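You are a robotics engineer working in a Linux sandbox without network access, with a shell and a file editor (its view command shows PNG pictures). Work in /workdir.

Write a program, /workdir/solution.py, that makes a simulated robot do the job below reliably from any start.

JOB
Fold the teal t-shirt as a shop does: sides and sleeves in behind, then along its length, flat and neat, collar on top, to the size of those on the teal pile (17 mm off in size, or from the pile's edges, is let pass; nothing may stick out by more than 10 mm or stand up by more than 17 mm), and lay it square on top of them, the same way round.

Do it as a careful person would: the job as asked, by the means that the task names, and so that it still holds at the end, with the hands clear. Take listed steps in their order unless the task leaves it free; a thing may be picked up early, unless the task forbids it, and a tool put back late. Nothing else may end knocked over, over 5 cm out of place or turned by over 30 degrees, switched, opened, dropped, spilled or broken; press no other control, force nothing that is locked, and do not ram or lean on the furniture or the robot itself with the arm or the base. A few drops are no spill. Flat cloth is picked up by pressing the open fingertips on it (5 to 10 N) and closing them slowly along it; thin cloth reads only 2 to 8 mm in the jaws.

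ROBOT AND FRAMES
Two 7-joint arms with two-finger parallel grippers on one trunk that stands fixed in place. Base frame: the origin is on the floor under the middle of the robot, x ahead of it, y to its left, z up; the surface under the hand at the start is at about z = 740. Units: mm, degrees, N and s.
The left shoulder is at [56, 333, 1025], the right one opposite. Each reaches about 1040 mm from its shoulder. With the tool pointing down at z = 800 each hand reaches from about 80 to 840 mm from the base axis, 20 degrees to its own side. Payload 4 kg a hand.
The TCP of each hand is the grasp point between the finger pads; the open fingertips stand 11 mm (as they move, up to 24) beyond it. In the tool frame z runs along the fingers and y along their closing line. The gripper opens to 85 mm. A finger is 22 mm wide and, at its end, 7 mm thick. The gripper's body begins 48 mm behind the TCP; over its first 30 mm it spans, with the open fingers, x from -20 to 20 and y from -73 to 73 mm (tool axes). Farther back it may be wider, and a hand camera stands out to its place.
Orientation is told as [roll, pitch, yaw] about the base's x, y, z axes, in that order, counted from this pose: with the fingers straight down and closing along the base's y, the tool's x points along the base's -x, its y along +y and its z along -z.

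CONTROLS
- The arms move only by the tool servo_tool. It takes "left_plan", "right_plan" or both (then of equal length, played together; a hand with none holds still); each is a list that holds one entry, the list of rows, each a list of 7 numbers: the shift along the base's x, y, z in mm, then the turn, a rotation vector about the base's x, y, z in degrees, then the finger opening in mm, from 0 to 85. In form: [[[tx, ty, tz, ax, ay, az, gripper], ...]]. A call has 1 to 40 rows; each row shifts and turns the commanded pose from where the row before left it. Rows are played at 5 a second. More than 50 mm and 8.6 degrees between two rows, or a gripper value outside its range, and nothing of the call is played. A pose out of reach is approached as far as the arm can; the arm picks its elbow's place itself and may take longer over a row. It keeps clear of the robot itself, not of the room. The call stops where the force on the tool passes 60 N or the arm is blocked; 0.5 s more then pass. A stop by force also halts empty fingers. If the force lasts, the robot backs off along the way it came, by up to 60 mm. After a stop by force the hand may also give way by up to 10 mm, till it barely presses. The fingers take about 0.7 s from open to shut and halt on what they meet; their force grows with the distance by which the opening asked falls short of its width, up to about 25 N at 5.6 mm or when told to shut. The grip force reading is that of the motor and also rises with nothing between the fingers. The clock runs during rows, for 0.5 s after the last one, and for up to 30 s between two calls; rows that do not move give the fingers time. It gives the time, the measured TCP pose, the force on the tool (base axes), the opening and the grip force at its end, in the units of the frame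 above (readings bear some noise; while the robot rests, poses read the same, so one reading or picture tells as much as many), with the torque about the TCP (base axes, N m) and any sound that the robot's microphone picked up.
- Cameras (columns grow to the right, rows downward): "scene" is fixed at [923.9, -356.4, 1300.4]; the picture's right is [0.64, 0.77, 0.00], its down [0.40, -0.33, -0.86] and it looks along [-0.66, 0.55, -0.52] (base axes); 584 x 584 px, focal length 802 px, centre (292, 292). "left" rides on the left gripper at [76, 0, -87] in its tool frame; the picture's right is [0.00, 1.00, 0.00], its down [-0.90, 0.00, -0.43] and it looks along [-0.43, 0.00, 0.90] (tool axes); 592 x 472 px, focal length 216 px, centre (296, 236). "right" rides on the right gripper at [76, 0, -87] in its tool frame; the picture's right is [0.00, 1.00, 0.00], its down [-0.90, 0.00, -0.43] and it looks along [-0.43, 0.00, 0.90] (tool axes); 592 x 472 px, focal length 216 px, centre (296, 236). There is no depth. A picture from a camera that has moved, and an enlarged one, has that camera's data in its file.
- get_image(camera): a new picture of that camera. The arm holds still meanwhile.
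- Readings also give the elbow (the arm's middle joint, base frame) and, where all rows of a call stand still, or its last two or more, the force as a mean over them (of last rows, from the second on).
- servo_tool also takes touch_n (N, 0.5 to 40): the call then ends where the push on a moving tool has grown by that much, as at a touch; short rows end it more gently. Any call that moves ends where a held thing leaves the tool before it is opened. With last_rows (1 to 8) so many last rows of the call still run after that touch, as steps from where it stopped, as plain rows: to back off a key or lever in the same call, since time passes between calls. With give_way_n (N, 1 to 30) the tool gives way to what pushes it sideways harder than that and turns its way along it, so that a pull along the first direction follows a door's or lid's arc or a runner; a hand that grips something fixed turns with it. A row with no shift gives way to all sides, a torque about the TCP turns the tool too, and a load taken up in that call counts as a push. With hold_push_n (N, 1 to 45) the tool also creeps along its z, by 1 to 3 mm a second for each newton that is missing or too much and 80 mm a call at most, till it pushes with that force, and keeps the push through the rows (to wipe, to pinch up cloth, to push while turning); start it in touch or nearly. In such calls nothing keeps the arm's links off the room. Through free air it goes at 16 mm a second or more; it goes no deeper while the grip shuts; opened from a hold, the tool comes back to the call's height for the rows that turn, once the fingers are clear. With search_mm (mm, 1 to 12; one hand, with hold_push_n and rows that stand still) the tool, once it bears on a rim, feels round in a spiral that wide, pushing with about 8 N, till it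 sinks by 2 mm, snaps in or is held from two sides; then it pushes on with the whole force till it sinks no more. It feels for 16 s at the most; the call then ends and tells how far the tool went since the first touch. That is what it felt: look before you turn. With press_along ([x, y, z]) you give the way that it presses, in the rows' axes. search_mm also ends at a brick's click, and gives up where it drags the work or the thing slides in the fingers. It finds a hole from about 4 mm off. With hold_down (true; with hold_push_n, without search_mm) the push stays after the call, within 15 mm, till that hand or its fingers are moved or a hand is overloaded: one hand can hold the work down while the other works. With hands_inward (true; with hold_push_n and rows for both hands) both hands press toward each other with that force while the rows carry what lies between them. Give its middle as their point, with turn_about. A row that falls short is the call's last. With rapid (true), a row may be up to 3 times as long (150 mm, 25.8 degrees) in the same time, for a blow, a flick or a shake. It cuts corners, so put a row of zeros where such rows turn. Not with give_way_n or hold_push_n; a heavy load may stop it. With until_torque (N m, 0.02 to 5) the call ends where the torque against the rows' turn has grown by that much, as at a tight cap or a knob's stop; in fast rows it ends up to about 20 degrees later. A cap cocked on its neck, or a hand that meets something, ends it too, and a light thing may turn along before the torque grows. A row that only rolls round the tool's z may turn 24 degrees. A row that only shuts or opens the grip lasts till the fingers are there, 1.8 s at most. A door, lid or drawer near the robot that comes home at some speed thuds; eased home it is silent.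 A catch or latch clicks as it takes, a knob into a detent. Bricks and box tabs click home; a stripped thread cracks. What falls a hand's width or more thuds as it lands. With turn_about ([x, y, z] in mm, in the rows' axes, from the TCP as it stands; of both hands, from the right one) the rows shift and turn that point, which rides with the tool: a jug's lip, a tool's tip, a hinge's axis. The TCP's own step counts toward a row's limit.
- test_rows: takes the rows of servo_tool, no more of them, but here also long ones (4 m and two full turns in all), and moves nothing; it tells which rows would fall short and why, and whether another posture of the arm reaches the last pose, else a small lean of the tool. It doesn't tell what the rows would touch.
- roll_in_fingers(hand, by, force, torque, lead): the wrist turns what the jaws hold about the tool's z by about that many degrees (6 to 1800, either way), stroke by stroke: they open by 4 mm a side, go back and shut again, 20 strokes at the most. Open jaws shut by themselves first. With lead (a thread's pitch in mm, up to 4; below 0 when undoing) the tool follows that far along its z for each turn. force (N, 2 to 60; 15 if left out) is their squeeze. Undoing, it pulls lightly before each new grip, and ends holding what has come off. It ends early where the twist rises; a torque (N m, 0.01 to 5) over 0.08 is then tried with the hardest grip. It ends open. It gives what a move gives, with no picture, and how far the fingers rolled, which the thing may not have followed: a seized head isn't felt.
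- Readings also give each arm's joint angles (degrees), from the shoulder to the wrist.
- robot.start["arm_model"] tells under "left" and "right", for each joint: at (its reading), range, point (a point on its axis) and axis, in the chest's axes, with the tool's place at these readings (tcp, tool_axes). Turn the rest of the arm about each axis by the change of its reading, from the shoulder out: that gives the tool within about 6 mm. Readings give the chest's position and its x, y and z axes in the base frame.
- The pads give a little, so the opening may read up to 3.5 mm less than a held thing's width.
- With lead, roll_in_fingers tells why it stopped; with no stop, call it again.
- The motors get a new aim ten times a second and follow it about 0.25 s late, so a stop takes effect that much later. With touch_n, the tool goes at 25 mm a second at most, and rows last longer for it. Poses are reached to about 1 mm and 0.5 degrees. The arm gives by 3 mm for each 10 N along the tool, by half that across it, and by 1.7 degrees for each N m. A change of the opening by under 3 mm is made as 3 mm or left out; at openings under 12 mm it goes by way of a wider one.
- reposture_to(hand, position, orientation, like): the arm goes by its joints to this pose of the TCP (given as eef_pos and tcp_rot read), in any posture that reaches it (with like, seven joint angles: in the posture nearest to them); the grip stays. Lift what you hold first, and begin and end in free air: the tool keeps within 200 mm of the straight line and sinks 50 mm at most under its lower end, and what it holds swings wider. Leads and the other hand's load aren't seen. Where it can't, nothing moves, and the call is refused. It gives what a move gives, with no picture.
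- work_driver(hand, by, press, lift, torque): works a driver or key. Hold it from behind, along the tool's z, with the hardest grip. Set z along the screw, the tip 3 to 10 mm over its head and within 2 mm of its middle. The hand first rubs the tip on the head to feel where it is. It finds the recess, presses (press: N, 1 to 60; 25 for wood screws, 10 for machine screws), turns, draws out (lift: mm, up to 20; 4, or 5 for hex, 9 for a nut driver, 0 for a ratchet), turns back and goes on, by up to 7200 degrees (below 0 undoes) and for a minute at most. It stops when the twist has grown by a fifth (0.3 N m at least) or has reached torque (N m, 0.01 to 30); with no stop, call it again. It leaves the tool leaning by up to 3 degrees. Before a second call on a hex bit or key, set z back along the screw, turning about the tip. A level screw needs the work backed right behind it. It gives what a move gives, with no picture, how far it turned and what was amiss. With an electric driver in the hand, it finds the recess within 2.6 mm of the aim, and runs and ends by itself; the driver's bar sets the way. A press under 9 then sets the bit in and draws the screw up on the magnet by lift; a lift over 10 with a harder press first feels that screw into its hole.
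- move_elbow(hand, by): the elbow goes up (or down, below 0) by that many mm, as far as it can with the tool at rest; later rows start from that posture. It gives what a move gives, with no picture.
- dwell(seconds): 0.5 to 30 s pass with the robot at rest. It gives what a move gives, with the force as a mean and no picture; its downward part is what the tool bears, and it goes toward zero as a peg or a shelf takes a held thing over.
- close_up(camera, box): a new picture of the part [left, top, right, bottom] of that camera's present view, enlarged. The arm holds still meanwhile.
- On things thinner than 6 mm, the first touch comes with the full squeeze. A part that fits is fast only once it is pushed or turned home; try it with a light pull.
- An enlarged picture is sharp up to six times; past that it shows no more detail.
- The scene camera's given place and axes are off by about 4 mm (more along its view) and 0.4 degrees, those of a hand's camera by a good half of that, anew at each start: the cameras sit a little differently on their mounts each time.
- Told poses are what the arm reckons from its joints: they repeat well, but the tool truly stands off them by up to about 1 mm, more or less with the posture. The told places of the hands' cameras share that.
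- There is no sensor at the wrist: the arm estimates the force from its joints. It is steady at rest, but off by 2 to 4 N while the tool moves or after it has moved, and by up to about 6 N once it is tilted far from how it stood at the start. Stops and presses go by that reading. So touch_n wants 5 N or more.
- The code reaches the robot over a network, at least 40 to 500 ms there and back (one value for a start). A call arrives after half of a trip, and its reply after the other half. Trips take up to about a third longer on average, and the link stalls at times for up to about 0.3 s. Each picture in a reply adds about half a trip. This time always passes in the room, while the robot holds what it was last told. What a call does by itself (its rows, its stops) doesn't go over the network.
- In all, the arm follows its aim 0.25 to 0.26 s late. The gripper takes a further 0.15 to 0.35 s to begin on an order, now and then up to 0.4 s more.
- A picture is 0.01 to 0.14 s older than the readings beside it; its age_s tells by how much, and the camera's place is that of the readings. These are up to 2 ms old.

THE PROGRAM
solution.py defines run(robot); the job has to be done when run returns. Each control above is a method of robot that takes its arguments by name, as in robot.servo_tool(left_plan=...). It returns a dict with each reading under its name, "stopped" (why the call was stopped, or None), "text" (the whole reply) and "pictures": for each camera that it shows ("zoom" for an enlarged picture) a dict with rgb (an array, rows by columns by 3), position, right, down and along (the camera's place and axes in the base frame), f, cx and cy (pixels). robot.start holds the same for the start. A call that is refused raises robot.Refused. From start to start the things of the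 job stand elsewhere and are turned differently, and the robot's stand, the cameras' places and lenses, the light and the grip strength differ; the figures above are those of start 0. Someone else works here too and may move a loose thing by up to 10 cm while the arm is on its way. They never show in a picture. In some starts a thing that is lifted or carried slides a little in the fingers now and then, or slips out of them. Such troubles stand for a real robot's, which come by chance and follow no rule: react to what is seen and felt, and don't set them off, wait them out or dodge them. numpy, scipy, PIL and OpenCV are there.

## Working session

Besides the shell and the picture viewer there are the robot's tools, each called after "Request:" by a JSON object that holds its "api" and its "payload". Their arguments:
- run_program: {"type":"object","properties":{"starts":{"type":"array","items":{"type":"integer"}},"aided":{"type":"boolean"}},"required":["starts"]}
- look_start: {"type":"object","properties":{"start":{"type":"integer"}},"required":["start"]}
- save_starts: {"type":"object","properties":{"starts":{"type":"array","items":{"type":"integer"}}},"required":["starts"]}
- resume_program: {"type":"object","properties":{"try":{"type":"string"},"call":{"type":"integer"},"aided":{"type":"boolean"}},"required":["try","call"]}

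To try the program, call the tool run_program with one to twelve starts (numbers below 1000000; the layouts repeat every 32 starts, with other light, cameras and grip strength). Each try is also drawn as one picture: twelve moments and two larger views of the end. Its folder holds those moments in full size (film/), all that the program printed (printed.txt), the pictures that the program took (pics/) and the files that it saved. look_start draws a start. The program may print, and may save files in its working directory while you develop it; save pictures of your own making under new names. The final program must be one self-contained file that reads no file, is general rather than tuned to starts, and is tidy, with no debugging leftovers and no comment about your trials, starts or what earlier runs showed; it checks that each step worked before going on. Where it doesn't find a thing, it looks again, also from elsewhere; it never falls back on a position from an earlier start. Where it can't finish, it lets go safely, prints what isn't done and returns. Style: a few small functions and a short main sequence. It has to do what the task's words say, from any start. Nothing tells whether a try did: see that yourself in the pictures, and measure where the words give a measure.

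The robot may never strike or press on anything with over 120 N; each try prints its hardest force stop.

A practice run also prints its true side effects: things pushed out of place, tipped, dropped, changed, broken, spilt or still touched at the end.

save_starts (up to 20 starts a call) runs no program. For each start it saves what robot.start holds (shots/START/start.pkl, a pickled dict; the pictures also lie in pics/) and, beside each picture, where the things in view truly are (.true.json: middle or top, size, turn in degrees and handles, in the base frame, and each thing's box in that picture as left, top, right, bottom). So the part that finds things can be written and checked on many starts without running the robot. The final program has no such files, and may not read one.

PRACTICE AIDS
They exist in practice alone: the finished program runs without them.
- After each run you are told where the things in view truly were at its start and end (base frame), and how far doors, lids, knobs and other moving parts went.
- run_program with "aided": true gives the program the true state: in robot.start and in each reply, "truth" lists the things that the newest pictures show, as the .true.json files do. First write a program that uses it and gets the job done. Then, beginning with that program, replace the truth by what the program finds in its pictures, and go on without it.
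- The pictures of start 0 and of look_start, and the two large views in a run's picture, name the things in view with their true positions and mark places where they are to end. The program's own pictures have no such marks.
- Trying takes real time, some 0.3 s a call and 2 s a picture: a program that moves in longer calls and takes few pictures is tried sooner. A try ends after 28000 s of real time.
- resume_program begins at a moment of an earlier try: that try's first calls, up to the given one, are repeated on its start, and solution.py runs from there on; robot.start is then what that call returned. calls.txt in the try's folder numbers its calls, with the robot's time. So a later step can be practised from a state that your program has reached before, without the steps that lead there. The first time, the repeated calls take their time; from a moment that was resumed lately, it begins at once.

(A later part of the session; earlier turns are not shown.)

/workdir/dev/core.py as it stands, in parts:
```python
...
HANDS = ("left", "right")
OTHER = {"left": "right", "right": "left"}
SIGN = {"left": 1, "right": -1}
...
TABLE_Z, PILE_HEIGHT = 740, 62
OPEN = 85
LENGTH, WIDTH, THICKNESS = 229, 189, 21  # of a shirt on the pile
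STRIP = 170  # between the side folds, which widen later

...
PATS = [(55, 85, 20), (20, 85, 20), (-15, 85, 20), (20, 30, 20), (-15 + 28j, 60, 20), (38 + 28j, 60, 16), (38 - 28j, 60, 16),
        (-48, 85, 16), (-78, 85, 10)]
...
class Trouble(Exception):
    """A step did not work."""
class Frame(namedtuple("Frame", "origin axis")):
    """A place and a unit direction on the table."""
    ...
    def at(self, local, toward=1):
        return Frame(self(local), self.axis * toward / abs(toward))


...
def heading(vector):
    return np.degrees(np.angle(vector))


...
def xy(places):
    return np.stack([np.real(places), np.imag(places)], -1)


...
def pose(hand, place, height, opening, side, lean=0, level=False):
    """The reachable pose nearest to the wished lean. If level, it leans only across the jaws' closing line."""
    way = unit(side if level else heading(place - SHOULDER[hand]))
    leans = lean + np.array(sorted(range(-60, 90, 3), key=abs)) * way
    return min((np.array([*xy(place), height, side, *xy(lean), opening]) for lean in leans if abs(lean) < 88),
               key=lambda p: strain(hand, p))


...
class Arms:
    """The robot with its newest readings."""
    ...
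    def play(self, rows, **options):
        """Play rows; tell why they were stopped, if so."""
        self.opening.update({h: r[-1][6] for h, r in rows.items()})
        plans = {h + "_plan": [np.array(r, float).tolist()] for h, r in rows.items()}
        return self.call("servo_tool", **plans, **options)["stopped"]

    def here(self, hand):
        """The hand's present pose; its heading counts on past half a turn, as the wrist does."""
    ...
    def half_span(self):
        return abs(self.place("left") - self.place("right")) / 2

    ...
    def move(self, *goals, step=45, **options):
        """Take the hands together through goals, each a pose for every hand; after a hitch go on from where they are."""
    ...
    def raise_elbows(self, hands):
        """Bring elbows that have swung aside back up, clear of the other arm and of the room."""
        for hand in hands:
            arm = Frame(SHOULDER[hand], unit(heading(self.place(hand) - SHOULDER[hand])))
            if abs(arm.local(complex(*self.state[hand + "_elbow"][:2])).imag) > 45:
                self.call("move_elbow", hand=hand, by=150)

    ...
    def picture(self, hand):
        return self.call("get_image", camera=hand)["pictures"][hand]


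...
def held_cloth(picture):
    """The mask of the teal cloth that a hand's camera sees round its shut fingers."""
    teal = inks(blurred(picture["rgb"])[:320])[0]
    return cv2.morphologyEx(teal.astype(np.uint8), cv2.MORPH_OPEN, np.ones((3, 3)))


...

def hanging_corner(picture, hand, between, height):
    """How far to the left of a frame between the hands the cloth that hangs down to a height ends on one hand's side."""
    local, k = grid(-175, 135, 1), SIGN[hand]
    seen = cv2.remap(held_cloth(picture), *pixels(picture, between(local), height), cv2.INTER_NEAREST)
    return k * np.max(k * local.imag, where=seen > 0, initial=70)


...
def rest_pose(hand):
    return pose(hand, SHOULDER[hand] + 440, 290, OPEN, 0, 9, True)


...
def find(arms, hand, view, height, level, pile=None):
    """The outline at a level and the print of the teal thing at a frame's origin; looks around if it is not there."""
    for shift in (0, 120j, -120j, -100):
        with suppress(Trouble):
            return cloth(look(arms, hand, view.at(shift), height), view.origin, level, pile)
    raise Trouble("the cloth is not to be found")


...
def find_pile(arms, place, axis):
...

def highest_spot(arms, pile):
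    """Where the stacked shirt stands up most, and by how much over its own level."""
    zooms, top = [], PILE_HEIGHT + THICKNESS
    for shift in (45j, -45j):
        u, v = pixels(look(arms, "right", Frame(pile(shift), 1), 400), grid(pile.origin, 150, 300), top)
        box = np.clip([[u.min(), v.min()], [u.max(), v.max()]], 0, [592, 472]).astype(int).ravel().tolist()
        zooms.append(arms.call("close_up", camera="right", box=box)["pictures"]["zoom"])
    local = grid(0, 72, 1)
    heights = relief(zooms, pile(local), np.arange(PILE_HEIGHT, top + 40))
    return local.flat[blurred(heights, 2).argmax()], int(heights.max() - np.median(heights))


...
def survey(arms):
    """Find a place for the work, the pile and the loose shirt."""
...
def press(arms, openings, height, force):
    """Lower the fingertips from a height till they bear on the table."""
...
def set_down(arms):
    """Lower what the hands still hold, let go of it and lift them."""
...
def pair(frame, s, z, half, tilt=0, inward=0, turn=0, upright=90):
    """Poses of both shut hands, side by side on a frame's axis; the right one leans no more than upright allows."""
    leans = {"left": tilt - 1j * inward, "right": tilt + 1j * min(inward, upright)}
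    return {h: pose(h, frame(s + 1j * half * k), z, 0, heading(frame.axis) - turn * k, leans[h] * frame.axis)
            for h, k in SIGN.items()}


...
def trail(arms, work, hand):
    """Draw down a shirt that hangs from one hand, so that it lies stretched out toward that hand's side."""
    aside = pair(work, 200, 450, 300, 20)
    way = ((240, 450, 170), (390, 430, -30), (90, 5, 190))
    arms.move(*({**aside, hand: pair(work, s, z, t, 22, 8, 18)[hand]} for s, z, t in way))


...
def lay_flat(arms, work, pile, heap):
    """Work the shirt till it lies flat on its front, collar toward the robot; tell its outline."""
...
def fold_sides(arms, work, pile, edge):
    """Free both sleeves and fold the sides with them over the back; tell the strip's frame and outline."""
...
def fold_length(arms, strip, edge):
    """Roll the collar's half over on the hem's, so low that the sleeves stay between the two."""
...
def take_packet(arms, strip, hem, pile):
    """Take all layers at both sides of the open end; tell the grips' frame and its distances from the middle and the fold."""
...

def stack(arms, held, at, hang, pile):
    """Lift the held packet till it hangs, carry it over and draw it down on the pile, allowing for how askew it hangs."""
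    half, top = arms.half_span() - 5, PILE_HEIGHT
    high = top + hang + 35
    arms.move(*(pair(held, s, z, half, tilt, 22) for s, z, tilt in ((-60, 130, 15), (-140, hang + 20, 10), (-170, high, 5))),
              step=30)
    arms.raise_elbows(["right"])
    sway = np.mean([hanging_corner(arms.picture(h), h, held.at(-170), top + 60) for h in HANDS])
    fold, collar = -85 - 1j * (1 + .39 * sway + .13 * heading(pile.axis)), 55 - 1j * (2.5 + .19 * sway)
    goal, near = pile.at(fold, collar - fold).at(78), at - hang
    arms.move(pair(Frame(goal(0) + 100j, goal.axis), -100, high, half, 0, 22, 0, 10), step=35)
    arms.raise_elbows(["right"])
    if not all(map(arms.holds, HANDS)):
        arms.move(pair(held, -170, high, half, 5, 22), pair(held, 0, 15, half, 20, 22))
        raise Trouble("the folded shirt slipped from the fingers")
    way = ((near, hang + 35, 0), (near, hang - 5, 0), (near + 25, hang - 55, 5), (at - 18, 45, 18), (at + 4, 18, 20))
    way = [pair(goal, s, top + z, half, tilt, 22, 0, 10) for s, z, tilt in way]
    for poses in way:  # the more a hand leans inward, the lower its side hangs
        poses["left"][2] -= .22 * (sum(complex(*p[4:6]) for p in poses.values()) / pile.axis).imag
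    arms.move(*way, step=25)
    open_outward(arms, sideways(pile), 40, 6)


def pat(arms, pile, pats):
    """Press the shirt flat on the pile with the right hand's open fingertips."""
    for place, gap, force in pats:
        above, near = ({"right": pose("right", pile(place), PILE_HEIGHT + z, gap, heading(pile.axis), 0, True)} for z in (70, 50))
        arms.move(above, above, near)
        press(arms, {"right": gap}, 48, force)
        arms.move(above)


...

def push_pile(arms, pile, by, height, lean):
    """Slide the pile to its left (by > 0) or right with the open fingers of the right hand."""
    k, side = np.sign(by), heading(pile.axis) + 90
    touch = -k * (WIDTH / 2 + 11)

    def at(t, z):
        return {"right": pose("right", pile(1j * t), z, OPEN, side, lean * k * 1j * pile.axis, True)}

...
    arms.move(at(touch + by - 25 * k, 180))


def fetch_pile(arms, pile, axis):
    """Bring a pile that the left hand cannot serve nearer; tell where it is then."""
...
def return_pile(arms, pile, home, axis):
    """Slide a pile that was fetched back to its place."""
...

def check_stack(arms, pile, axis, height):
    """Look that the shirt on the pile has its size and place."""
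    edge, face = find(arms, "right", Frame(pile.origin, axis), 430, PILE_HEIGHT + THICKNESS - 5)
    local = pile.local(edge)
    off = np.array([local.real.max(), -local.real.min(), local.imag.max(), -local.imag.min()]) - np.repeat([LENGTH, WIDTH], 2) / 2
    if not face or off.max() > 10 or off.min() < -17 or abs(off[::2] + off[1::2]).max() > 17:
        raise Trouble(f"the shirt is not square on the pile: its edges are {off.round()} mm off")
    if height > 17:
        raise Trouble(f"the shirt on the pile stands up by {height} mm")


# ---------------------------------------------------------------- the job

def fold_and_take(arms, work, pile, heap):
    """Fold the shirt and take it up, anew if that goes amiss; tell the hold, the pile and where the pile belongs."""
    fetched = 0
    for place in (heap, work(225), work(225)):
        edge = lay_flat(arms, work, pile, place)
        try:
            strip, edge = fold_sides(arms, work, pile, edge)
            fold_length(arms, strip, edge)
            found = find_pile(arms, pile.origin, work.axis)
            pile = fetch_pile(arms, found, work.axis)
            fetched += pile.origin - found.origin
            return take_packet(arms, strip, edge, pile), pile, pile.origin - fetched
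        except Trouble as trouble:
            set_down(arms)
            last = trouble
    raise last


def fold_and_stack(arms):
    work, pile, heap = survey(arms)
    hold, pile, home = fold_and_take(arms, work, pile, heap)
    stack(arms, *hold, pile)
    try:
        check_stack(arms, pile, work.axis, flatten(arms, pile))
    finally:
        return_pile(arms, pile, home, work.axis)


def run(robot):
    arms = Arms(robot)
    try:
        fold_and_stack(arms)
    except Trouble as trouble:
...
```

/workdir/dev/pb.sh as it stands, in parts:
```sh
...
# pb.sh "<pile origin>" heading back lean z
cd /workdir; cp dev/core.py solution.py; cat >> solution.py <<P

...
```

View /tmp/o.jpg

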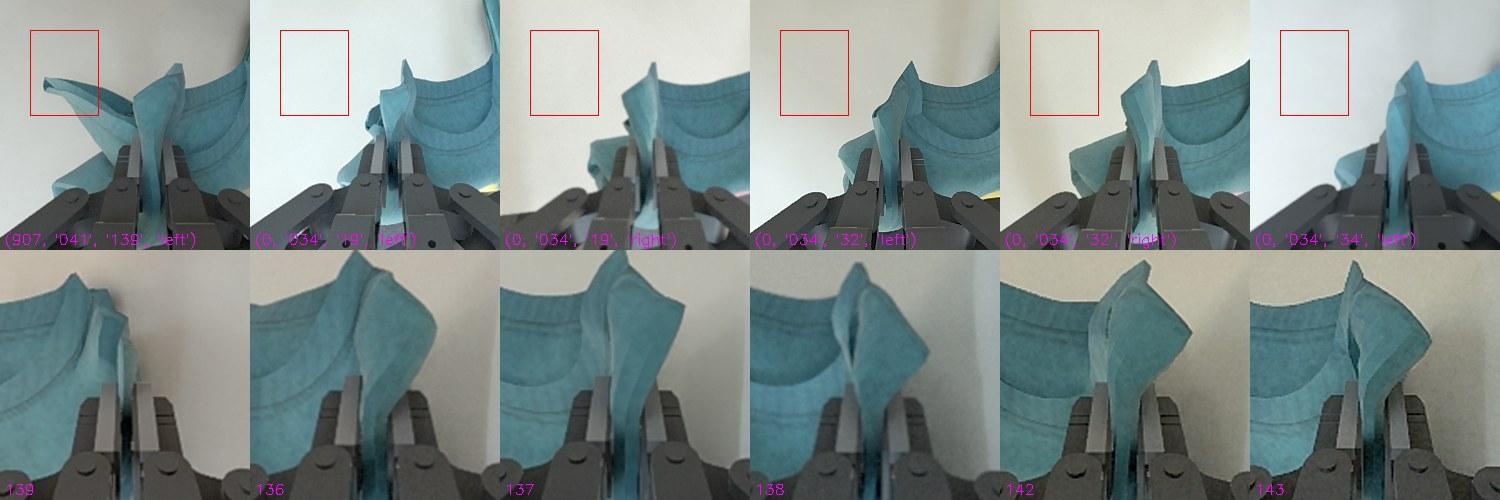

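```bash
cd /workdir; python3 - <<'E'
s=open('dev/core.py').read()
def rep(a,b):
    global s
    assert s.count(a)==1,(a,s.count(a)); s=s.replace(a,b)
def cut(a,b,new):
    global s
    i=s.index(a); j=s.index(b,i) if b else len(s); s=s[:i]+new+s[j:]
rep("STRIP = 170","STRIP = 168")
rep('''def hanging_corner(''','''def hem_swings_out(picture, hand):
    """Whether a hem that the other hand has lost shows ahead of the outer finger."""
    return held_cloth(picture)[150:235, ::SIGN[hand]][:, 180:248].sum() > 250


def hanging_corner(''')
rep('''def highest_spot(''','''def edge_offsets(arms, pile, axis):
    """How far the stacked shirt's far, near, left and right edges lie beyond those of the pile."""
    edge, face = find(arms, "right", Frame(pile.origin, axis), 430, PILE_HEIGHT + THICKNESS - 5)
    if not face:
        raise Trouble("the shirt does not lie front up on the pile")
    local = pile.local(edge)
    return np.array([local.real.max(), -local.real.min(), local.imag.max(), -local.imag.min()]) - np.repeat([LENGTH, WIDTH], 2) / 2


def highest_spot(''')
cut('def stack(arms, held','    if not all(map(arms.holds, HANDS)):\n        arms.move(pair(held, -170','''def hanging_sway(arms, work, between):
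    """How far to the left of the hands the packet's fold hangs. If the hem has slipped, let the shirt fall open instead."""
    pictures = {h: arms.picture(h) for h in HANDS}
    for hand in HANDS:
        if hem_swings_out(pictures[hand], hand):
            arms.move(*[{hand: np.append(arms.here(hand)[:6], 50)}] * 6)
            trail(arms, work, OTHER[hand])
            raise Trouble("the hem slipped from the fingers")
    return np.mean([hanging_corner(pictures[h], h, between, PILE_HEIGHT + 60) for h in HANDS])


def stack(arms, work, pile, held, at, hang):
    """Lift the held packet till it hangs, carry it over and draw it down on the pile, allowing for how askew it hangs."""
    half, top = arms.half_span() - 5, PILE_HEIGHT
    high = top + hang + 35
    arms.move(*(pair(held, s, z, half, tilt, 22) for s, z, tilt in ((-60, 130, 15), (-140, hang + 20, 10), (-170, high, 5))),
              step=30)
    arms.raise_elbows(["right"])
    sway = hanging_sway(arms, work, held.at(-170))
    fold, collar = -85 - 1j * (.39 * sway + .08 * heading(pile.axis)), 55 - 1j * (1.5 + .19 * sway)
    goal, near = pile.at(fold, collar - fold).at(78), at - hang
    arms.move(pair(Frame(goal(0) + 100j, goal.axis), -100, high, half, 0, 22, 0, 10), step=35)
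    arms.raise_elbows(["right"])
''')
cut('def pat(arms','def push_pile(','''def pat(arms, pile, place, gap, force, slide=0):
    """Press the right hand's open fingertips on the stacked shirt and, if told to, slide it under them."""
    above, near = ({"right": pose("right", pile(place), PILE_HEIGHT + z, gap, heading(pile.axis), 0, True)} for z in (70, 50))
    arms.move(above, above, near)
    press(arms, {"right": gap}, 48, force)
    if slide:
        rows = [[*xy(step * pile.axis), 0, 0, 0, 0, gap] for step in [slide / 5] * 5 + [.02] * 2]
        arms.play({"right": rows}, hold_push_n=force, press_along=[0, 0, -1])
        above["right"][:2] += xy(slide * pile.axis)
    arms.move(above)


def square_up(arms, pile, axis):
    """Slide the stacked shirt till it lies on the middle of the pile; tell its edges' offsets then."""
    off = edge_offsets(arms, pile, axis)
    for allowed in (4, 6):
        shift = complex(*(off[1::2] - off[::2])) / 2
        if not allowed < abs(shift) < 25:
            break
        pat(arms, pile, -10 - shift / 2, OPEN, 7, 1.1 * shift)
        off = edge_offsets(arms, pile, axis)
    return off


def flatten(arms, pile):
    """Pat the stacked shirt where it still stands up; tell by how much it does in the end."""
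    place, height = highest_spot(arms, pile)
    for allowed in (15, 16):
        if height > allowed:
            aside = 47 if height > 18 else 28  # a pat near a side may slide the pile
            pat(arms, pile, complex(np.clip(place.real, -47, 47), np.clip(place.imag, -aside, aside)), 30, 16)
            place, height = highest_spot(arms, pile)
    return height


def neaten(arms, pile, axis):
    """Pat the stacked shirt all over, square it up and look that it has its size, place and height."""
    arms.move({"left": rest_pose("left")})
    for place, gap, force in PATS:
        pat(arms, pile, place, gap, force)
    height = flatten(arms, pile)
    off = square_up(arms, pile, axis)
    if off.max() > 10 or off.min() < -17 or abs(off[::2] + off[1::2]).max() > 17:
        raise Trouble(f"the shirt is not square on the pile: its edges are {off.round()} mm off")
    if height > 17:
        raise Trouble(f"the shirt on the pile stands up by {height} mm")


''')
cut('def check_stack(',None,'''# ---------------------------------------------------------------- the job

def fold_and_stack(arms, work, pile, heap):
    """Fold the shirt and lay it on the pile, anew if that goes amiss; tell the pile and where it belongs."""
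    fetched = 0
    for place in (heap, work(225), work(225)):
        edge = lay_flat(arms, work, pile, place)
        try:
            strip, edge = fold_sides(arms, work, pile, edge)
            fold_length(arms, strip, edge)
            found = find_pile(arms, pile.origin, work.axis)
            pile = fetch_pile(arms, found, work.axis)
            fetched += pile.origin - found.origin
            stack(arms, work, pile, *take_packet(arms, strip, edge, pile))
            return pile, pile.origin - fetched
        except Trouble as trouble:
            set_down(arms)
            last = trouble
    raise last


def run(robot):
    arms = Arms(robot)
    try:
        work, pile, heap = survey(arms)
        pile, home = fold_and_stack(arms, work, pile, heap)
        try:
            neaten(arms, pile, work.axis)
        finally:
            return_pile(arms, pile, home, work.axis)
    except Trouble as trouble:
        set_down(arms)
        print("Not done:", trouble)
''')
open('dev/core.py','w').write(s)
E
cp dev/core.py solution.py; sed -n '/^def hanging_sway/,/^def pat/p' solution.py; cd dev; for n in 041_start136 041_start141 041_start146; do echo $n; python3 fake.py ../runs/$n; done
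```

```text
def hanging_sway(arms, work, between):
    """How far to the left of the hands the packet's fold hangs. If the hem has slipped, let the shirt fall open instead."""
    pictures = {h: arms.picture(h) for h in HANDS}
    for hand in HANDS:
        if hem_swings_out(pictures[hand], hand):
            arms.move(*[{hand: np.append(arms.here(hand)[:6], 50)}] * 6)
            trail(arms, work, OTHER[hand])
            raise Trouble("the hem slipped from the fingers")
    return np.mean([hanging_corner(pictures[h], h, between, PILE_HEIGHT + 60) for h in HANDS])


def stack(arms, work, pile, held, at, hang):
    """Lift the held packet till it hangs, carry it over and draw it down on the pile, allowing for how askew it hangs."""
    half, top = arms.half_span() - 5, PILE_HEIGHT
    high = top + hang + 35
    arms.move(*(pair(held, s, z, half, tilt, 22) for s, z, tilt in ((-60, 130, 15), (-140, hang + 20, 10), (-170, high, 5))),
              step=30)
    arms.raise_elbows(["right"])
    sway = hanging_sway(arms, work, held.at(-170))
    fold, collar = -85 - 1j * (.39 * sway + .08 * heading(pile.axis)), 55 - 1j * (1.5 + .19 * sway)
    goal, near = pile.at(fold, collar - fold).at(78), at - hang
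    arms.move(pair(Frame(goal(0) + 100j, goal.axis), -100, high, half, 0, 22, 0, 10), step=35)
    arms.raise_elbows(["right"])
    if not all(map(arms.holds, HANDS)):
        arms.move(pair(held, -170, high, half, 5, 22), pair(held, 0, 15, half, 20, 22))
        raise Trouble("the folded shirt slipped from the fingers")
    way = ((near, hang + 35, 0), (near, hang - 5, 0), (near + 25, hang - 55, 5), (at - 18, 45, 18), (at + 4, 18, 20))
    way = [pair(goal, s, top + z, half, tilt, 22, 0, 10) for s, z, tilt in way]
    for poses in way:  # the more a hand leans inward, the lower its side hangs
        poses["left"][2] -= .22 * (sum(complex(*p[4:6]) for p in poses.values()) / pile.axis).imag
    arms.move(*way, step=25)
    open_outward(arms, sideways(pile), 40, 6)


def pat(arms, pile, place, gap, force, slide=0):
041_start136
041_start141
Not done: the shirt is not square on the pile: its edges are [-0. -4. -4. 10.] mm off
041_start146
Not done: the shirt is not square on the pile: its edges are [  -0.    3. -189.  208.] mm off
```

```bash
cd /workdir; cp dev/core.py dev/core_042.py; cmp dev/core.py solution.py && wc solution.py; cat solution.py
```

```text
 1001  6266 46169 solution.py
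"""Fold the teal t-shirt as a shop does and lay it square on the pile.

Places on the table are complex numbers x + iy (base frame, mm); heights count from the table top.
In a frame's own terms a place is s + it: s along its axis, t to the left of it.
"""
from collections import namedtuple
from contextlib import suppress

import cv2
import numpy as np
from scipy.spatial import cKDTree
from scipy.spatial.transform import Rotation as Rot

HANDS = ("left", "right")
OTHER = {"left": "right", "right": "left"}
SIGN = {"left": 1, "right": -1}
SHOULDER = {"left": 58 + 333j, "right": 58 - 333j}
SHOULDER_Z, UPPER_ARM, FOREARM, HAND, REACH = 1025, 421, 314, 309, 950
TABLE_Z, PILE_HEIGHT = 740, 62
OPEN = 85
LENGTH, WIDTH, THICKNESS = 229, 189, 21  # of a shirt on the pile
STRIP = 168  # between the side folds, which widen later

# Half outlines: of the collar, of the open shirt, and of a shirt on the pile.
COLLAR = [-16, -12 + 28j, 49j, -12 + 62j, -27 + 95j, -36 + 113j]
SHIRT = [-203, -217 + 49j, -180 + 122j, -115 + 215j, -32 + 195j, -35 + 158j, 217 + 148j, 217]
FOLDED = [97, 100 + 28j, 108 + 49j, 96 + 61j, 87 + 86j, 70 + 90j, -60 + 85j, -104 + 81j, -109 + 50j, -110]

# Where the stacked shirt is pressed flat, with the fingers so far apart and with that force.
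PATS = [(55, 85, 20), (20, 85, 20), (-15, 85, 20), (20, 30, 20), (-15 + 28j, 60, 20), (38 + 28j, 60, 16), (38 - 28j, 60, 16),
        (-48, 85, 16), (-78, 85, 10)]

# Where a hand pinches, the heading of its camera's side, its lean, and the way from which one finger sweeps in.
Grip = namedtuple("Grip", "place side lean out", defaults=[0])


class Trouble(Exception):
    """A step did not work."""


class Frame(namedtuple("Frame", "origin axis")):
    """A place and a unit direction on the table."""

    def __call__(self, local):
        return self.origin + self.axis * local

    def local(self, place):
        return (place - self.origin) / self.axis

    def at(self, local, toward=1):
        return Frame(self(local), self.axis * toward / abs(toward))


def unit(degrees):
    return np.exp(1j * np.radians(degrees))


def heading(vector):
    return np.degrees(np.angle(vector))


def wrap(degrees):
    return (degrees + 180) % 360 - 180


def xy(places):
    return np.stack([np.real(places), np.imag(places)], -1)


# ---------------------------------------------------------------- arms
# A pose: x, y and height of the fingertips, heading of the camera's side, lean (x, y), opening.

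def tool_turn(side, lean):
    return Rot.from_rotvec([lean.imag, -lean.real, 0], degrees=True) * Rot.from_euler("z", side + 180, degrees=True)


def tcp(pose):
    """The TCP's position and turn at a pose."""
    turn = tool_turn(pose[3], complex(*pose[4:6]))
    x, y, z = turn.apply(np.diag([-1, 1, -1]))
    length = np.interp(pose[6], [20, 40, 60, 85], [24.2, 22.5, 18.7, 10.7])
    drop = -z[2] * length + 11 * abs(x[2]) + (pose[6] / 2 + 7) * abs(y[2])
    tip = z * length - x * 11 * np.clip(4 * x[2], -1, 1)
    return np.array([pose[0] - tip[0], pose[1] - tip[1], TABLE_Z + pose[2] + drop]), turn


def strain(hand, pose):
    """How far a pose lies outside the arm's easy range; 0 within it."""
    position, turn = tcp(pose)
    fingers = turn.apply([0, 0, -1])
    wrist = position - HAND * fingers - [*xy(SHOULDER[hand]), SHOULDER_Z]
    d = np.linalg.norm(wrist)
    if not 290 < d < 700:
        return max(d - 700, 290 - d) + 1
    along = (UPPER_ARM ** 2 - FOREARM ** 2 + d * d) / (2 * d)
    up = np.array([0, 0, 1]) - wrist * wrist[2] / d ** 2
    elbow = wrist * along / d + up / np.linalg.norm(up) * np.sqrt(UPPER_ARM ** 2 - along ** 2)
    return max(0, np.degrees(np.arccos((wrist - elbow) @ fingers / FOREARM)) - 106)


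def pose(hand, place, height, opening, side, lean=0, level=False):
    """The reachable pose nearest to the wished lean. If level, it leans only across the jaws' closing line."""
    way = unit(side if level else heading(place - SHOULDER[hand]))
    leans = lean + np.array(sorted(range(-60, 90, 3), key=abs)) * way
    return min((np.array([*xy(place), height, side, *xy(lean), opening]) for lean in leans if abs(lean) < 88),
               key=lambda p: strain(hand, p))


def rows_along(poses):
    steps = [tcp(p) for p in poses]
    return np.array([[*(b[0] - a[0]), *(b[1] * a[1].inv()).as_rotvec(degrees=True), poses[-1][6]]
                     for a, b in zip(steps, steps[1:])])


def leg(start, goal, step):
    """The hands' poses and rows from a start to a goal, a pair for each row."""
    for count in range(1, 200):
        poses = np.linspace(start, goal, count + 1)
        rows = np.stack([rows_along(one) for one in poses.swapaxes(0, 1)], 1)
        if np.linalg.norm(rows[..., :3], axis=-1).max() < step and np.linalg.norm(rows[..., 3:6], axis=-1).max() < 8.4:
            return list(zip(poses[1:], rows))


class Arms:
    """The robot with its newest readings."""

    def __init__(self, robot):
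        self.robot, self.state = robot, dict(robot.start)
        self.opening = {h: min(self.state[h + "_finger_gap"], OPEN) for h in HANDS}

    def call(self, tool, **arguments):
        try:
            reply = getattr(self.robot, tool)(**arguments)
        except self.robot.Refused as refusal:
            raise Trouble(f"{tool} was refused: {refusal}") from refusal
        self.state.update(reply)
        return reply

    def play(self, rows, **options):
        """Play rows; tell why they were stopped, if so."""
        self.opening.update({h: r[-1][6] for h, r in rows.items()})
        plans = {h + "_plan": [np.array(r, float).tolist()] for h, r in rows.items()}
        return self.call("servo_tool", **plans, **options)["stopped"]

    def here(self, hand):
        """The hand's present pose; its heading counts on past half a turn, as the wrist does."""
        position = np.array(self.state[hand + "_eef_pos"])
        turn = Rot.from_euler("xyz", self.state[hand + "_tcp_rot"], degrees=True)
        fingers = turn.apply([0, 0, -1])
        lean = unit(heading(complex(*fingers[:2]))) * np.degrees(np.arccos(np.clip(-fingers[2], -1, 1)))
        side = heading(complex(*(tool_turn(-180, lean).inv() * turn).apply([-1, 0, 0])[:2]))
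        about = heading(complex(*position[:2]) - SHOULDER[hand]) - SIGN[hand] * self.state[hand + "_joint angles"][6]
        result = np.array([0, 0, 0, about + wrap(side - about), *xy(lean), self.opening[hand]])
        result[:3] = position - tcp(result)[0]
        return result

    def place(self, hand):
        return complex(*self.here(hand)[:2])

    def half_span(self):
        return abs(self.place("left") - self.place("right")) / 2

    def holds(self, hand):
        return self.opening[hand] == 0 and self.state[hand + "_finger_gap"] > .6

    def move(self, *goals, step=45, **options):
        """Take the hands together through goals, each a pose for every hand; after a hitch go on from where they are."""
        hands, goals = list(goals[0]), [np.array(list(goal.values())) for goal in goals]
        for _ in range(5):
            goals = [np.array([self.here(h) for h in hands]), *goals]
            poses, rows = map(np.array, zip(*(row for a, b in zip(goals, goals[1:]) for row in leg(a, b, step))))
            stopped = self.play(dict(zip(hands, rows[:40].swapaxes(0, 1))), **options)
            if stopped and "touch_n" in options:
                return
            if stopped and "left the tool" not in stopped:
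                raise Trouble(stopped)
            off = abs(poses[:40] - [self.here(h) for h in hands])[..., :4].max((1, 2))
            done = len(off) if off[-1] < 7 else off.argmin() + 1
            if done == len(poses) and off[-1] < 7:
                return
            if done < 40 and not stopped:
                self.raise_elbows(hands)
            poses[..., 6] = rows[..., 6]
            goals = poses[min(done, len(poses) - 1):]
        raise Trouble("a hand does not reach its place")

    def lifted(self, hands, by):
        return {h: self.here(h) + [0, 0, by, 0, 0, 0, 0] for h in hands}

    def raise_elbows(self, hands):
        """Bring elbows that have swung aside back up, clear of the other arm and of the room."""
        for hand in hands:
            arm = Frame(SHOULDER[hand], unit(heading(self.place(hand) - SHOULDER[hand])))
            if abs(arm.local(complex(*self.state[hand + "_elbow"][:2])).imag) > 45:
                self.call("move_elbow", hand=hand, by=150)

    def straighten(self, hand, goal):
        """Bring a hand to a pose in free air with its elbow up and no joint wound far, unless it is so."""
        way, k = heading(complex(*goal[:2]) - SHOULDER[hand]), SIGN[hand]
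        like = np.array([-k * way, 20, 0, 80, 0, 75, k * (way - goal[3])])
        if abs(self.here(hand) - goal)[:4].max() > 7 or abs(like - self.state[hand + "_joint angles"])[[0, 2]].max() > 35:
            position, turn = tcp(goal)
            self.call("reposture_to", hand=hand, position=position.tolist(),
                      orientation=turn.as_euler("xyz", degrees=True).tolist(), like=like.tolist())

    def picture(self, hand):
        return self.call("get_image", camera=hand)["pictures"][hand]


# ---------------------------------------------------------------- pictures

def pixels(picture, places, height):
    ray = np.concatenate([xy(places), np.full((*np.shape(places), 1), TABLE_Z + height)], -1) - picture["position"]
    depth = np.maximum(ray @ picture["along"], 1)
    return [(picture[c] - .5 + picture["f"] * (ray @ picture[axis]) / depth).astype(np.float32)
            for c, axis in (("cx", "right"), ("cy", "down"))]


def blurred(image, by=.6):
    return cv2.GaussianBlur(image.astype(np.float32), (0, 0), by)


def colours(picture, places, height):
    """The colours seen at a grid of places; black where the fingers or the picture's rim hide them."""
    rgb = blurred(picture["rgb"])
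    rgb[262:, :222] = rgb[262:, 370:] = rgb[370:] = 0
    return cv2.remap(rgb, *pixels(picture, places, height), cv2.INTER_LINEAR)


def grid(centre, half, pitch):
    steps = np.arange(-half, half + 1, pitch)
    return centre + steps[:, None] + 1j * steps


def inks(rgb):
    """Masks of the teal cloth and of its pink and yellow print, with the table taken as grey."""
    light = rgb.sum(-1)
    table = np.median(rgb[light >= np.percentile(light[light > 0], 55)], axis=0)
    r, g, b = np.moveaxis(rgb / table + .01, -1, 0)
    teal = (2 * r < .68 * (g + b)) & (g > .75 * b) & (g > .15)
    pink = (r > 1.25 * g) & (b > 1.08 * g) & (r > .4)
    yellow = (g > 1.45 * b) & (r > g) & (r > .5)
    return teal, pink | yellow


def contours(mask):
    mask = cv2.morphologyEx(mask.astype(np.uint8), cv2.MORPH_OPEN, np.ones((3, 3)))
    found = cv2.findContours(mask, cv2.RETR_EXTERNAL, cv2.CHAIN_APPROX_NONE)[0]
    return sorted((c for c in found if cv2.contourArea(c) > 2500), key=cv2.contourArea, reverse=True)


def cloth(picture, centre, height, pile=None):
    """The outline of the teal thing nearest to a place, the pile left out, and whether its print shows."""
    places = grid(centre, 390, 1.5)
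    teal, ink = inks(colours(picture, places, height))
    if pile:
        hidden = np.zeros(picture["rgb"].shape[:2], np.uint8)
        rim = np.vstack([np.stack(pixels(picture, pile(mirrored(FOLDED) * 1.13), z), -1) for z in (0, PILE_HEIGHT)])
        cv2.fillConvexPoly(hidden, cv2.convexHull(rim.round().astype(np.int32)), 1)
        teal &= cv2.remap(hidden, *pixels(picture, places, height), cv2.INTER_NEAREST) == 0
    found = contours(teal)
    if not found:
        raise Trouble("no teal cloth is in view")
    nearest = max(found, key=lambda c: cv2.pointPolygonTest(c, (len(places) / 2,) * 2, True))
    inside = cv2.fillConvexPoly(np.zeros(teal.shape, np.uint8), cv2.convexHull(nearest), 1) > 0
    mask = (teal | (blurred(ink & inside, 10) > .02)) & inside
    mask = cv2.morphologyEx(mask.astype(np.uint8), cv2.MORPH_CLOSE, cv2.getStructuringElement(cv2.MORPH_ELLIPSE, (11, 11)))
    columns, rows = contours(mask)[0][:, 0].T
    return places[rows, columns], (ink & inside).sum() > 200


def teal_things(pictures):
    """The middles of the teal things on the table, from right to left."""
    places, things = grid(500, 900, 5), []
    for picture in pictures:
        teal = inks(colours(picture, places, 40))[0].astype(np.uint8)
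        mask = cv2.morphologyEx(cv2.medianBlur(teal, 3), cv2.MORPH_CLOSE, np.ones((11, 11)))
        depth = 5 * cv2.distanceTransform(mask, cv2.DIST_L2, 5)
        while True:
            for place in things:
                depth[abs(places - place) < 170] = 0
            if depth.max() < 35:
                break
            things.append(places.flat[depth.argmax()])
    return sorted(things[:2], key=np.imag)


def strongest_border(pictures, origin, headings, half, distances):
    """The straight border, bright to dark as seen from the origin, as a frame that points across it."""
    best = (-1, None)
    for angle in headings:
        places = origin + unit(angle) * (distances[:, None] + 1j * np.linspace(-half, half, 41))
        drops = []
        for picture in pictures:
            light = colours(picture, places, 0).mean(-1)
            drops.append(np.clip(np.log((light[:-3] + 5) / (light[3:] + 5)), -.5, .5) * (light[3:] > 0))
        score = np.max(drops, 0).mean(1)
        border = Frame(origin + unit(angle) * distances[score.argmax() + 2], unit(angle))
        best = max(best, (score.max(), border), key=lambda b: b[0])
    return best[1]


def weave(picture):
    """The fine pattern of a picture, at an even contrast."""
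    light = picture["rgb"].mean(-1)
    fine = blurred(light, 1.2) - blurred(light, 4)
    return fine / np.sqrt(blurred(fine ** 2, 4) + 1e-6)


def relief(pictures, places, heights):
    """For a grid of places, the heights at which two pictures show the same weave; 0 where they do not."""
    weaves = [weave(picture) for picture in pictures]
    match = np.array([blurred(np.prod([cv2.remap(w, *pixels(p, places, z), cv2.INTER_LINEAR) for w, p in zip(weaves, pictures)], 0), 6)
                      for z in heights])
    found = np.where(match.max(0) > .35, heights[match.argmax(0)], 0)
    return cv2.morphologyEx(found.astype(np.uint8), cv2.MORPH_OPEN, np.ones((7, 7)))


def held_cloth(picture):
    """The mask of the teal cloth that a hand's camera sees round its shut fingers."""
    teal = inks(blurred(picture["rgb"])[:320])[0]
    return cv2.morphologyEx(teal.astype(np.uint8), cv2.MORPH_OPEN, np.ones((3, 3)))


def layer_left_behind(picture, hand):
    """Whether cloth shows beside the outer finger, all along it."""
    beside = held_cloth(picture)[266:296, ::SIGN[hand]][:, 225:282]
    return (beside[:, :-1] > beside[:, 1:]).any(1).mean() > .65


def hem_swings_out(picture, hand):
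    """Whether a hem that the other hand has lost shows ahead of the outer finger."""
    return held_cloth(picture)[150:235, ::SIGN[hand]][:, 180:248].sum() > 250
< truncated lines 336-694 >
...24
        grips[hand] = Grip(places[hand], side, tilt * unit(side))
    return grips


def end_grips(view, edge, half=np.inf):
    """Grips on the corners of the end to which a frame points, within half of its axis; far ones turn toward their arm."""
    local, grips = view.local(edge), {}
    for hand, k in SIGN.items():
        place = view(far_corner(local.real + 1j * np.clip(local.imag, -half, half), k))
        arm = place - SHOULDER[hand]
        most = np.interp(abs(arm), [650, 750], [150, 40])
        side = heading(arm) + np.clip(heading(view.axis / arm), -most, most)
        grips[hand] = side_grip(Frame(place, unit(side)), 0, k)
    return grips


def near_grips(work, edge):
    """Grips on the two corners that lie toward the robot."""
    mirror = -np.conj(work.local(edge))
    return {h: side_grip(work, -np.conj(far_corner(mirror, k)), k) for h, k in SIGN.items()}


def open_further(arms, work, edge, face, pile):
    """Lift and lay the shirt once: to turn it round or over if it lies open, else by a straight far edge or by two corners."""
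    if area(edge) > .75 * area(mirrored(SHIRT)):
        view = fit(mirrored(SHIRT), edge)[0].at(0, -1 if face else 1)
        off = heading(view.axis / work.axis)
        if abs(off) > 115:
            return draw_out(arms, work, end_grips(view.at(0, -1j * off), edge, 170), pile)
        grips = end_grips(view, edge, 165)
        return draw_in(arms, work, grips) if face else draw_out(arms, work, grips, pile)
    grips = end_grips(work, edge)
    across = grips["left"].place - grips["right"].place
    local = edge * unit(90 - heading(across))
    if area(edge) > 50000 and abs(across) > 165 and width_at(local, local.real.max() - 30) > 175:
        return draw_out(arms, work, grips, pile)
    return draw_in(arms, work, heap_grips(work, edge))


def lies_flat(edge):
    """Whether an outline is that of the open shirt along the axis, from the origin to its hem."""
    shirt, error = fit(mirrored(SHIRT), edge, [0])
    hem = far_corner(edge, 1) - far_corner(edge, -1)
    return error < 7.2 and abs(shirt.origin - 225) < 60 and 235 < hem.imag < 310 and abs(hem.real) < 45 and edge.real.min() < 38


def lay_flat(arms, work, pile, heap):
    """Work the shirt till it lies flat on its front, collar toward the robot; tell its outline."""
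    edge, face = find(arms, "left" if heap.imag > -120 else "right", Frame(heap, work.axis), 420, 12, pile)
    before = 0
    for _ in range(10):
        if not face and lies_flat(work.local(edge)):
            return edge
        stuck = not face and area(edge) > 70000 and abs(area(edge) - before) < 5000
        before = 0 if stuck else area(edge)
        try:
            if stuck:
                draw_in(arms, work, near_grips(work, edge))
            else:
                open_further(arms, work, edge, face, pile)
        except Trouble:
            set_down(arms)
        edge, face = find(arms, "left", work.at(225), 540, 5, pile)
    raise Trouble("the shirt does not lie flat")


# ---------------------------------------------------------------- folding

def side_grips(shirt, edge, side):
    """Grips on one side's hem corner, for the hand of that side, and on its cuff, for the other."""
    k, local = SIGN[side], shirt.local(edge)
    s = np.clip(extreme(local[local.real < 200], 1j * k).real + 10, 115, 140)
    cuff = Grip(shirt(s + 1j * (side_at(local, s, k) - 12 * k)), heading(shirt.axis) + 25 * k, 25 * unit(25 * k) * shirt.axis)
    return {side: side_grip(shirt, far_corner(local, k), k), OTHER[side]: cuff}


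def drag(arms, shirt, edge, side, by):
    """Draw the shirt toward one side, so that its other sleeve unrolls from under it; tell the grips then."""
    grips = side_grips(shirt, edge, side)
    pinch(arms, grips, 28, 38, OTHER[side])
    grips = {h: grip._replace(place=grip.place + 1j * SIGN[side] * by * shirt.axis) for h, grip in grips.items()}
    arms.move({h: pose(h, grip.place, 14, 0, grip.side, grip.lean) for h, grip in grips.items()}, step=20)
    return grips


def turn_in(arms, shirt, grips, side):
    """Carry the held hem corner and cuff over the back, as if mirrored in the fold."""
    k, goals = SIGN[side], {}
    for hand, grip in grips.items():
        slack, lean = (34, (-25, 0, 10)) if hand == side else (41, (-45, -10, 15))
        goals[hand] = side_grip(shirt, np.conj(shirt.local(grip.place)) + 1j * k * (STRIP + slack), k, *lean)
    arc = ((.07, .21, .07), (.25, .36, .25), (.5, .42, .5), (.75, .36, .75), (.93, .21, .93), (1, .03, 1))
    arms.move(*turned(grips, goals, arc), step=30)
    let_go(arms, grips)


def fold_side(arms, shirt, pile, side, edge):
    """Fold in what lies beyond one side's fold till nothing does; tell the outline then."""
    for _ in range(3):
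        grips = {h: grip for h, grip in side_grips(shirt, edge, side).items()
                 if SIGN[side] * shirt.local(grip.place).imag > STRIP / 2 + 24}
        if not grips:
            return edge
        pinch(arms, grips, 28, 38, OTHER[side])
        turn_in(arms, shirt, grips, side)
        edge, _ = find(arms, "left", shirt.at(215), 540, 9, pile)
    raise Trouble(f"the {side} side does not stay folded")


def fold_sides(arms, work, pile, edge):
    """Free both sleeves and fold the sides with them over the back; tell the strip's frame and outline."""
    drag(arms, collar_frame(edge, work), edge, "left", 70)
    open_outward(arms, dict.fromkeys(HANDS, 1j * work.axis), 34, 10)
    edge, _ = find(arms, "left", work.at(225 + 60j), 540, 5, pile)
    shirt = collar_frame(edge, work)
    turn_in(arms, shirt.at(-80j), drag(arms, shirt, edge, "right", 80), "right")
    shirt = shirt.at(-80j)
    edge = fold_side(arms, shirt, pile, "right", find(arms, "left", shirt.at(215), 540, 9, pile)[0])
    a, b = (s + 1j * side_at(shirt.local(edge), s, -1) for s in (70, 370))
    shirt = shirt.at(a, b - a).at(-70 + .5j * STRIP)
    edge = fold_side(arms, shirt, pile, "left", edge)
    return strip_frame(edge, shirt), edge


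def fold_length(arms, strip, edge):
    """Roll the collar's half over on the hem's, so low that the sleeves stay between the two."""
    local = strip.local(edge)
    places = {h: 38 + 1j * (side_at(local, 45, k) - 20 * k) for h, k in SIGN.items()}
    half = abs(places["left"] - places["right"]) / 2 + 4
    grips = {h: side_grip(strip, places[h], k, 12, 155, -20, 1) for h, k in SIGN.items()}
    goals = {h: side_grip(strip, end_at(local, 0) - 10 + 1j * half * k, k, 24, 0, 20) for h, k in SIGN.items()}
    pinch(arms, grips, 32, 40)
    course = ((.02, .06, .15), (.07, .1, .45), (.17, .12, .75), (.3, .12, 1), (.6, .12, 1), (.85, .15, 1),
              (.966, .155, 1), (.992, .07, 1), (1, .01, 1))
    arms.move(*turned(grips, goals, course), step=30)
    open_outward(arms, sideways(strip), 36)


# ---------------------------------------------------------------- stacking

def take_packet(arms, strip, hem, pile):
    """Take all layers at both sides of the open end; tell the grips' frame and its distances from the middle and the fold."""
    for bite, margin in ((46, 28), (56, 42), (60, 50)):
        packet, top = find_packet(arms, strip, pile)
        below = packet.local(hem)
        s = min(top.real.max() - 58, end_at(below, 0) - margin)
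        outer = {h: k * side_at(top, s - 10, k) + 15 for h, k in SIGN.items()}
        inset = max(outer[h] - 15 - k * side_at(below, s + ds, k) for h, k in SIGN.items() for ds in (-10, 12))
        gap = min(bite + 15 + np.clip(inset, 0, 14), OPEN)
        places = {h: s + 1j * k * max(outer[h] - .65 * gap, 51) for h, k in SIGN.items()}
        pinch(arms, {h: side_grip(packet, places[h], k, 16, 0, 20, .3) for h, k in SIGN.items()}, 38, gap, force=9)
        held, half = packet.at(sum(places.values()) / 2), arms.half_span()
        arms.move(pair(held, -8, 45, half, 20, 22), pair(held, -22, 80, half, 20, 22), step=30)
        arms.move(pair(held, -22, 80, half + 30, 20, 22), step=3.1, touch_n=5)
        if all(arms.holds(h) and not layer_left_behind(arms.picture(h), h) for h in HANDS):
            return held, s, s - top.real.min()
        half = arms.half_span() - 3
        arms.move(pair(held, -8, 45, half, 20, 22), pair(held, 2, 14, half, 20, 22), step=25)
        open_outward(arms, sideways(packet), 40, 6)
    raise Trouble("the fingers do not hold all layers")


def hanging_sway(arms, work, between):
    """How far to the left of the hands the packet's fold hangs. If the hem has slipped, let the shirt fall open instead."""
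    pictures = {h: arms.picture(h) for h in HANDS}
    for hand in HANDS:
        if hem_swings_out(pictures[hand], hand):
            arms.move(*[{hand: np.append(arms.here(hand)[:6], 50)}] * 6)
            trail(arms, work, OTHER[hand])
            raise Trouble("the hem slipped from the fingers")
    return np.mean([hanging_corner(pictures[h], h, between, PILE_HEIGHT + 60) for h in HANDS])


def stack(arms, work, pile, held, at, hang):
    """Lift the held packet till it hangs, carry it over and draw it down on the pile, allowing for how askew it hangs."""
    half, top = arms.half_span() - 5, PILE_HEIGHT
    high = top + hang + 35
    arms.move(*(pair(held, s, z, half, tilt, 22) for s, z, tilt in ((-60, 130, 15), (-140, hang + 20, 10), (-170, high, 5))),
              step=30)
    arms.raise_elbows(["right"])
    sway = hanging_sway(arms, work, held.at(-170))
    fold, collar = -85 - 1j * (.39 * sway + .08 * heading(pile.axis)), 55 - 1j * (1.5 + .19 * sway)
    goal, near = pile.at(fold, collar - fold).at(78), at - hang
    arms.move(pair(Frame(goal(0) + 100j, goal.axis), -100, high, half, 0, 22, 0, 10), step=35)
    arms.raise_elbows(["right"])
    if not all(map(arms.holds, HANDS)):
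        arms.move(pair(held, -170, high, half, 5, 22), pair(held, 0, 15, half, 20, 22))
        raise Trouble("the folded shirt slipped from the fingers")
    way = ((near, hang + 35, 0), (near, hang - 5, 0), (near + 25, hang - 55, 5), (at - 18, 45, 18), (at + 4, 18, 20))
    way = [pair(goal, s, top + z, half, tilt, 22, 0, 10) for s, z, tilt in way]
    for poses in way:  # the more a hand leans inward, the lower its side hangs
        poses["left"][2] -= .22 * (sum(complex(*p[4:6]) for p in poses.values()) / pile.axis).imag
    arms.move(*way, step=25)
    open_outward(arms, sideways(pile), 40, 6)


def pat(arms, pile, place, gap, force, slide=0):
    """Press the right hand's open fingertips on the stacked shirt and, if told to, slide it under them."""
    above, near = ({"right": pose("right", pile(place), PILE_HEIGHT + z, gap, heading(pile.axis), 0, True)} for z in (70, 50))
    arms.move(above, above, near)
    press(arms, {"right": gap}, 48, force)
    if slide:
        rows = [[*xy(step * pile.axis), 0, 0, 0, 0, gap] for step in [slide / 5] * 5 + [.02] * 2]
        arms.play({"right": rows}, hold_push_n=force, press_along=[0, 0, -1])
        above["right"][:2] += xy(slide * pile.axis)
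    arms.move(above)


def square_up(arms, pile, axis):
    """Slide the stacked shirt till it lies on the middle of the pile; tell its edges' offsets then."""
    off = edge_offsets(arms, pile, axis)
    for allowed in (4, 6):
        shift = complex(*(off[1::2] - off[::2])) / 2
        if not allowed < abs(shift) < 25:
            break
        pat(arms, pile, -10 - shift / 2, OPEN, 7, 1.1 * shift)
        off = edge_offsets(arms, pile, axis)
    return off


def flatten(arms, pile):
    """Pat the stacked shirt where it still stands up; tell by how much it does in the end."""
    place, height = highest_spot(arms, pile)
    for allowed in (15, 16):
        if height > allowed:
            aside = 47 if height > 18 else 28  # a pat near a side may slide the pile
            pat(arms, pile, complex(np.clip(place.real, -47, 47), np.clip(place.imag, -aside, aside)), 30, 16)
            place, height = highest_spot(arms, pile)
    return height


def neaten(arms, pile, axis):
    """Pat the stacked shirt all over, square it up and look that it has its size, place and height."""
    arms.move({"left": rest_pose("left")})
    for place, gap, force in PATS:
        pat(arms, pile, place, gap, force)
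    height = flatten(arms, pile)
    off = square_up(arms, pile, axis)
    if off.max() > 10 or off.min() < -17 or abs(off[::2] + off[1::2]).max() > 17:
        raise Trouble(f"the shirt is not square on the pile: its edges are {off.round()} mm off")
    if height > 17:
        raise Trouble(f"the shirt on the pile stands up by {height} mm")


def push_pile(arms, pile, by, height, lean):
    """Slide the pile to its left (by > 0) or right with the open fingers of the right hand."""
    k, side = np.sign(by), heading(pile.axis) + 90
    touch = -k * (WIDTH / 2 + 11)

    def at(t, z):
        return {"right": pose("right", pile(1j * t), z, OPEN, side, lean * k * 1j * pile.axis, True)}

    arms.move(at(touch - 30 * k, 180), at(touch - 30 * k, height))
    arms.move(at(touch + by, height), at(touch + by - 25 * k, height), step=10)
    arms.move(at(touch + by - 25 * k, 180))


def fetch_pile(arms, pile, axis):
    """Bring a pile that the left hand cannot serve nearer; tell where it is then."""
    by = next(t for t in range(0, 1000, 10) if t > 180 or abs(pile(60 + 1j * (60 + t)) - SHOULDER["left"]) < REACH)
    if by < 20:
        return pile
    push_pile(arms, pile, by, 9, 0)
    return find_pile(arms, pile(1j * by), axis)


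def return_pile(arms, pile, home, axis):
    """Slide a pile that was fetched back to its place."""
    by = pile.local(home).imag
    if by < -25:
        push_pile(arms, pile, by, 4, 14)
        edge, _ = find(arms, "right", Frame(home, axis), 430, PILE_HEIGHT + THICKNESS)
        if abs(edge.mean() - home) > 40:
            raise Trouble("the pile is not back in its place")


# ---------------------------------------------------------------- the job

def fold_and_stack(arms, work, pile, heap):
    """Fold the shirt and lay it on the pile, anew if that goes amiss; tell the pile and where it belongs."""
    fetched = 0
    for place in (heap, work(225), work(225)):
        edge = lay_flat(arms, work, pile, place)
        try:
            strip, edge = fold_sides(arms, work, pile, edge)
            fold_length(arms, strip, edge)
            found = find_pile(arms, pile.origin, work.axis)
            pile = fetch_pile(arms, found, work.axis)
            fetched += pile.origin - found.origin
            stack(arms, work, pile, *take_packet(arms, strip, edge, pile))
            return pile, pile.origin - fetched
        except Trouble as trouble:
            set_down(arms)
            last = trouble
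    raise last


def run(robot):
    arms = Arms(robot)
    try:
        work, pile, heap = survey(arms)
        pile, home = fold_and_stack(arms, work, pile, heap)
        try:
            neaten(arms, pile, work.axis)
        finally:
            return_pile(arms, pile, home, work.axis)
    except Trouble as trouble:
        set_down(arms)
        print("Not done:", trouble)
```

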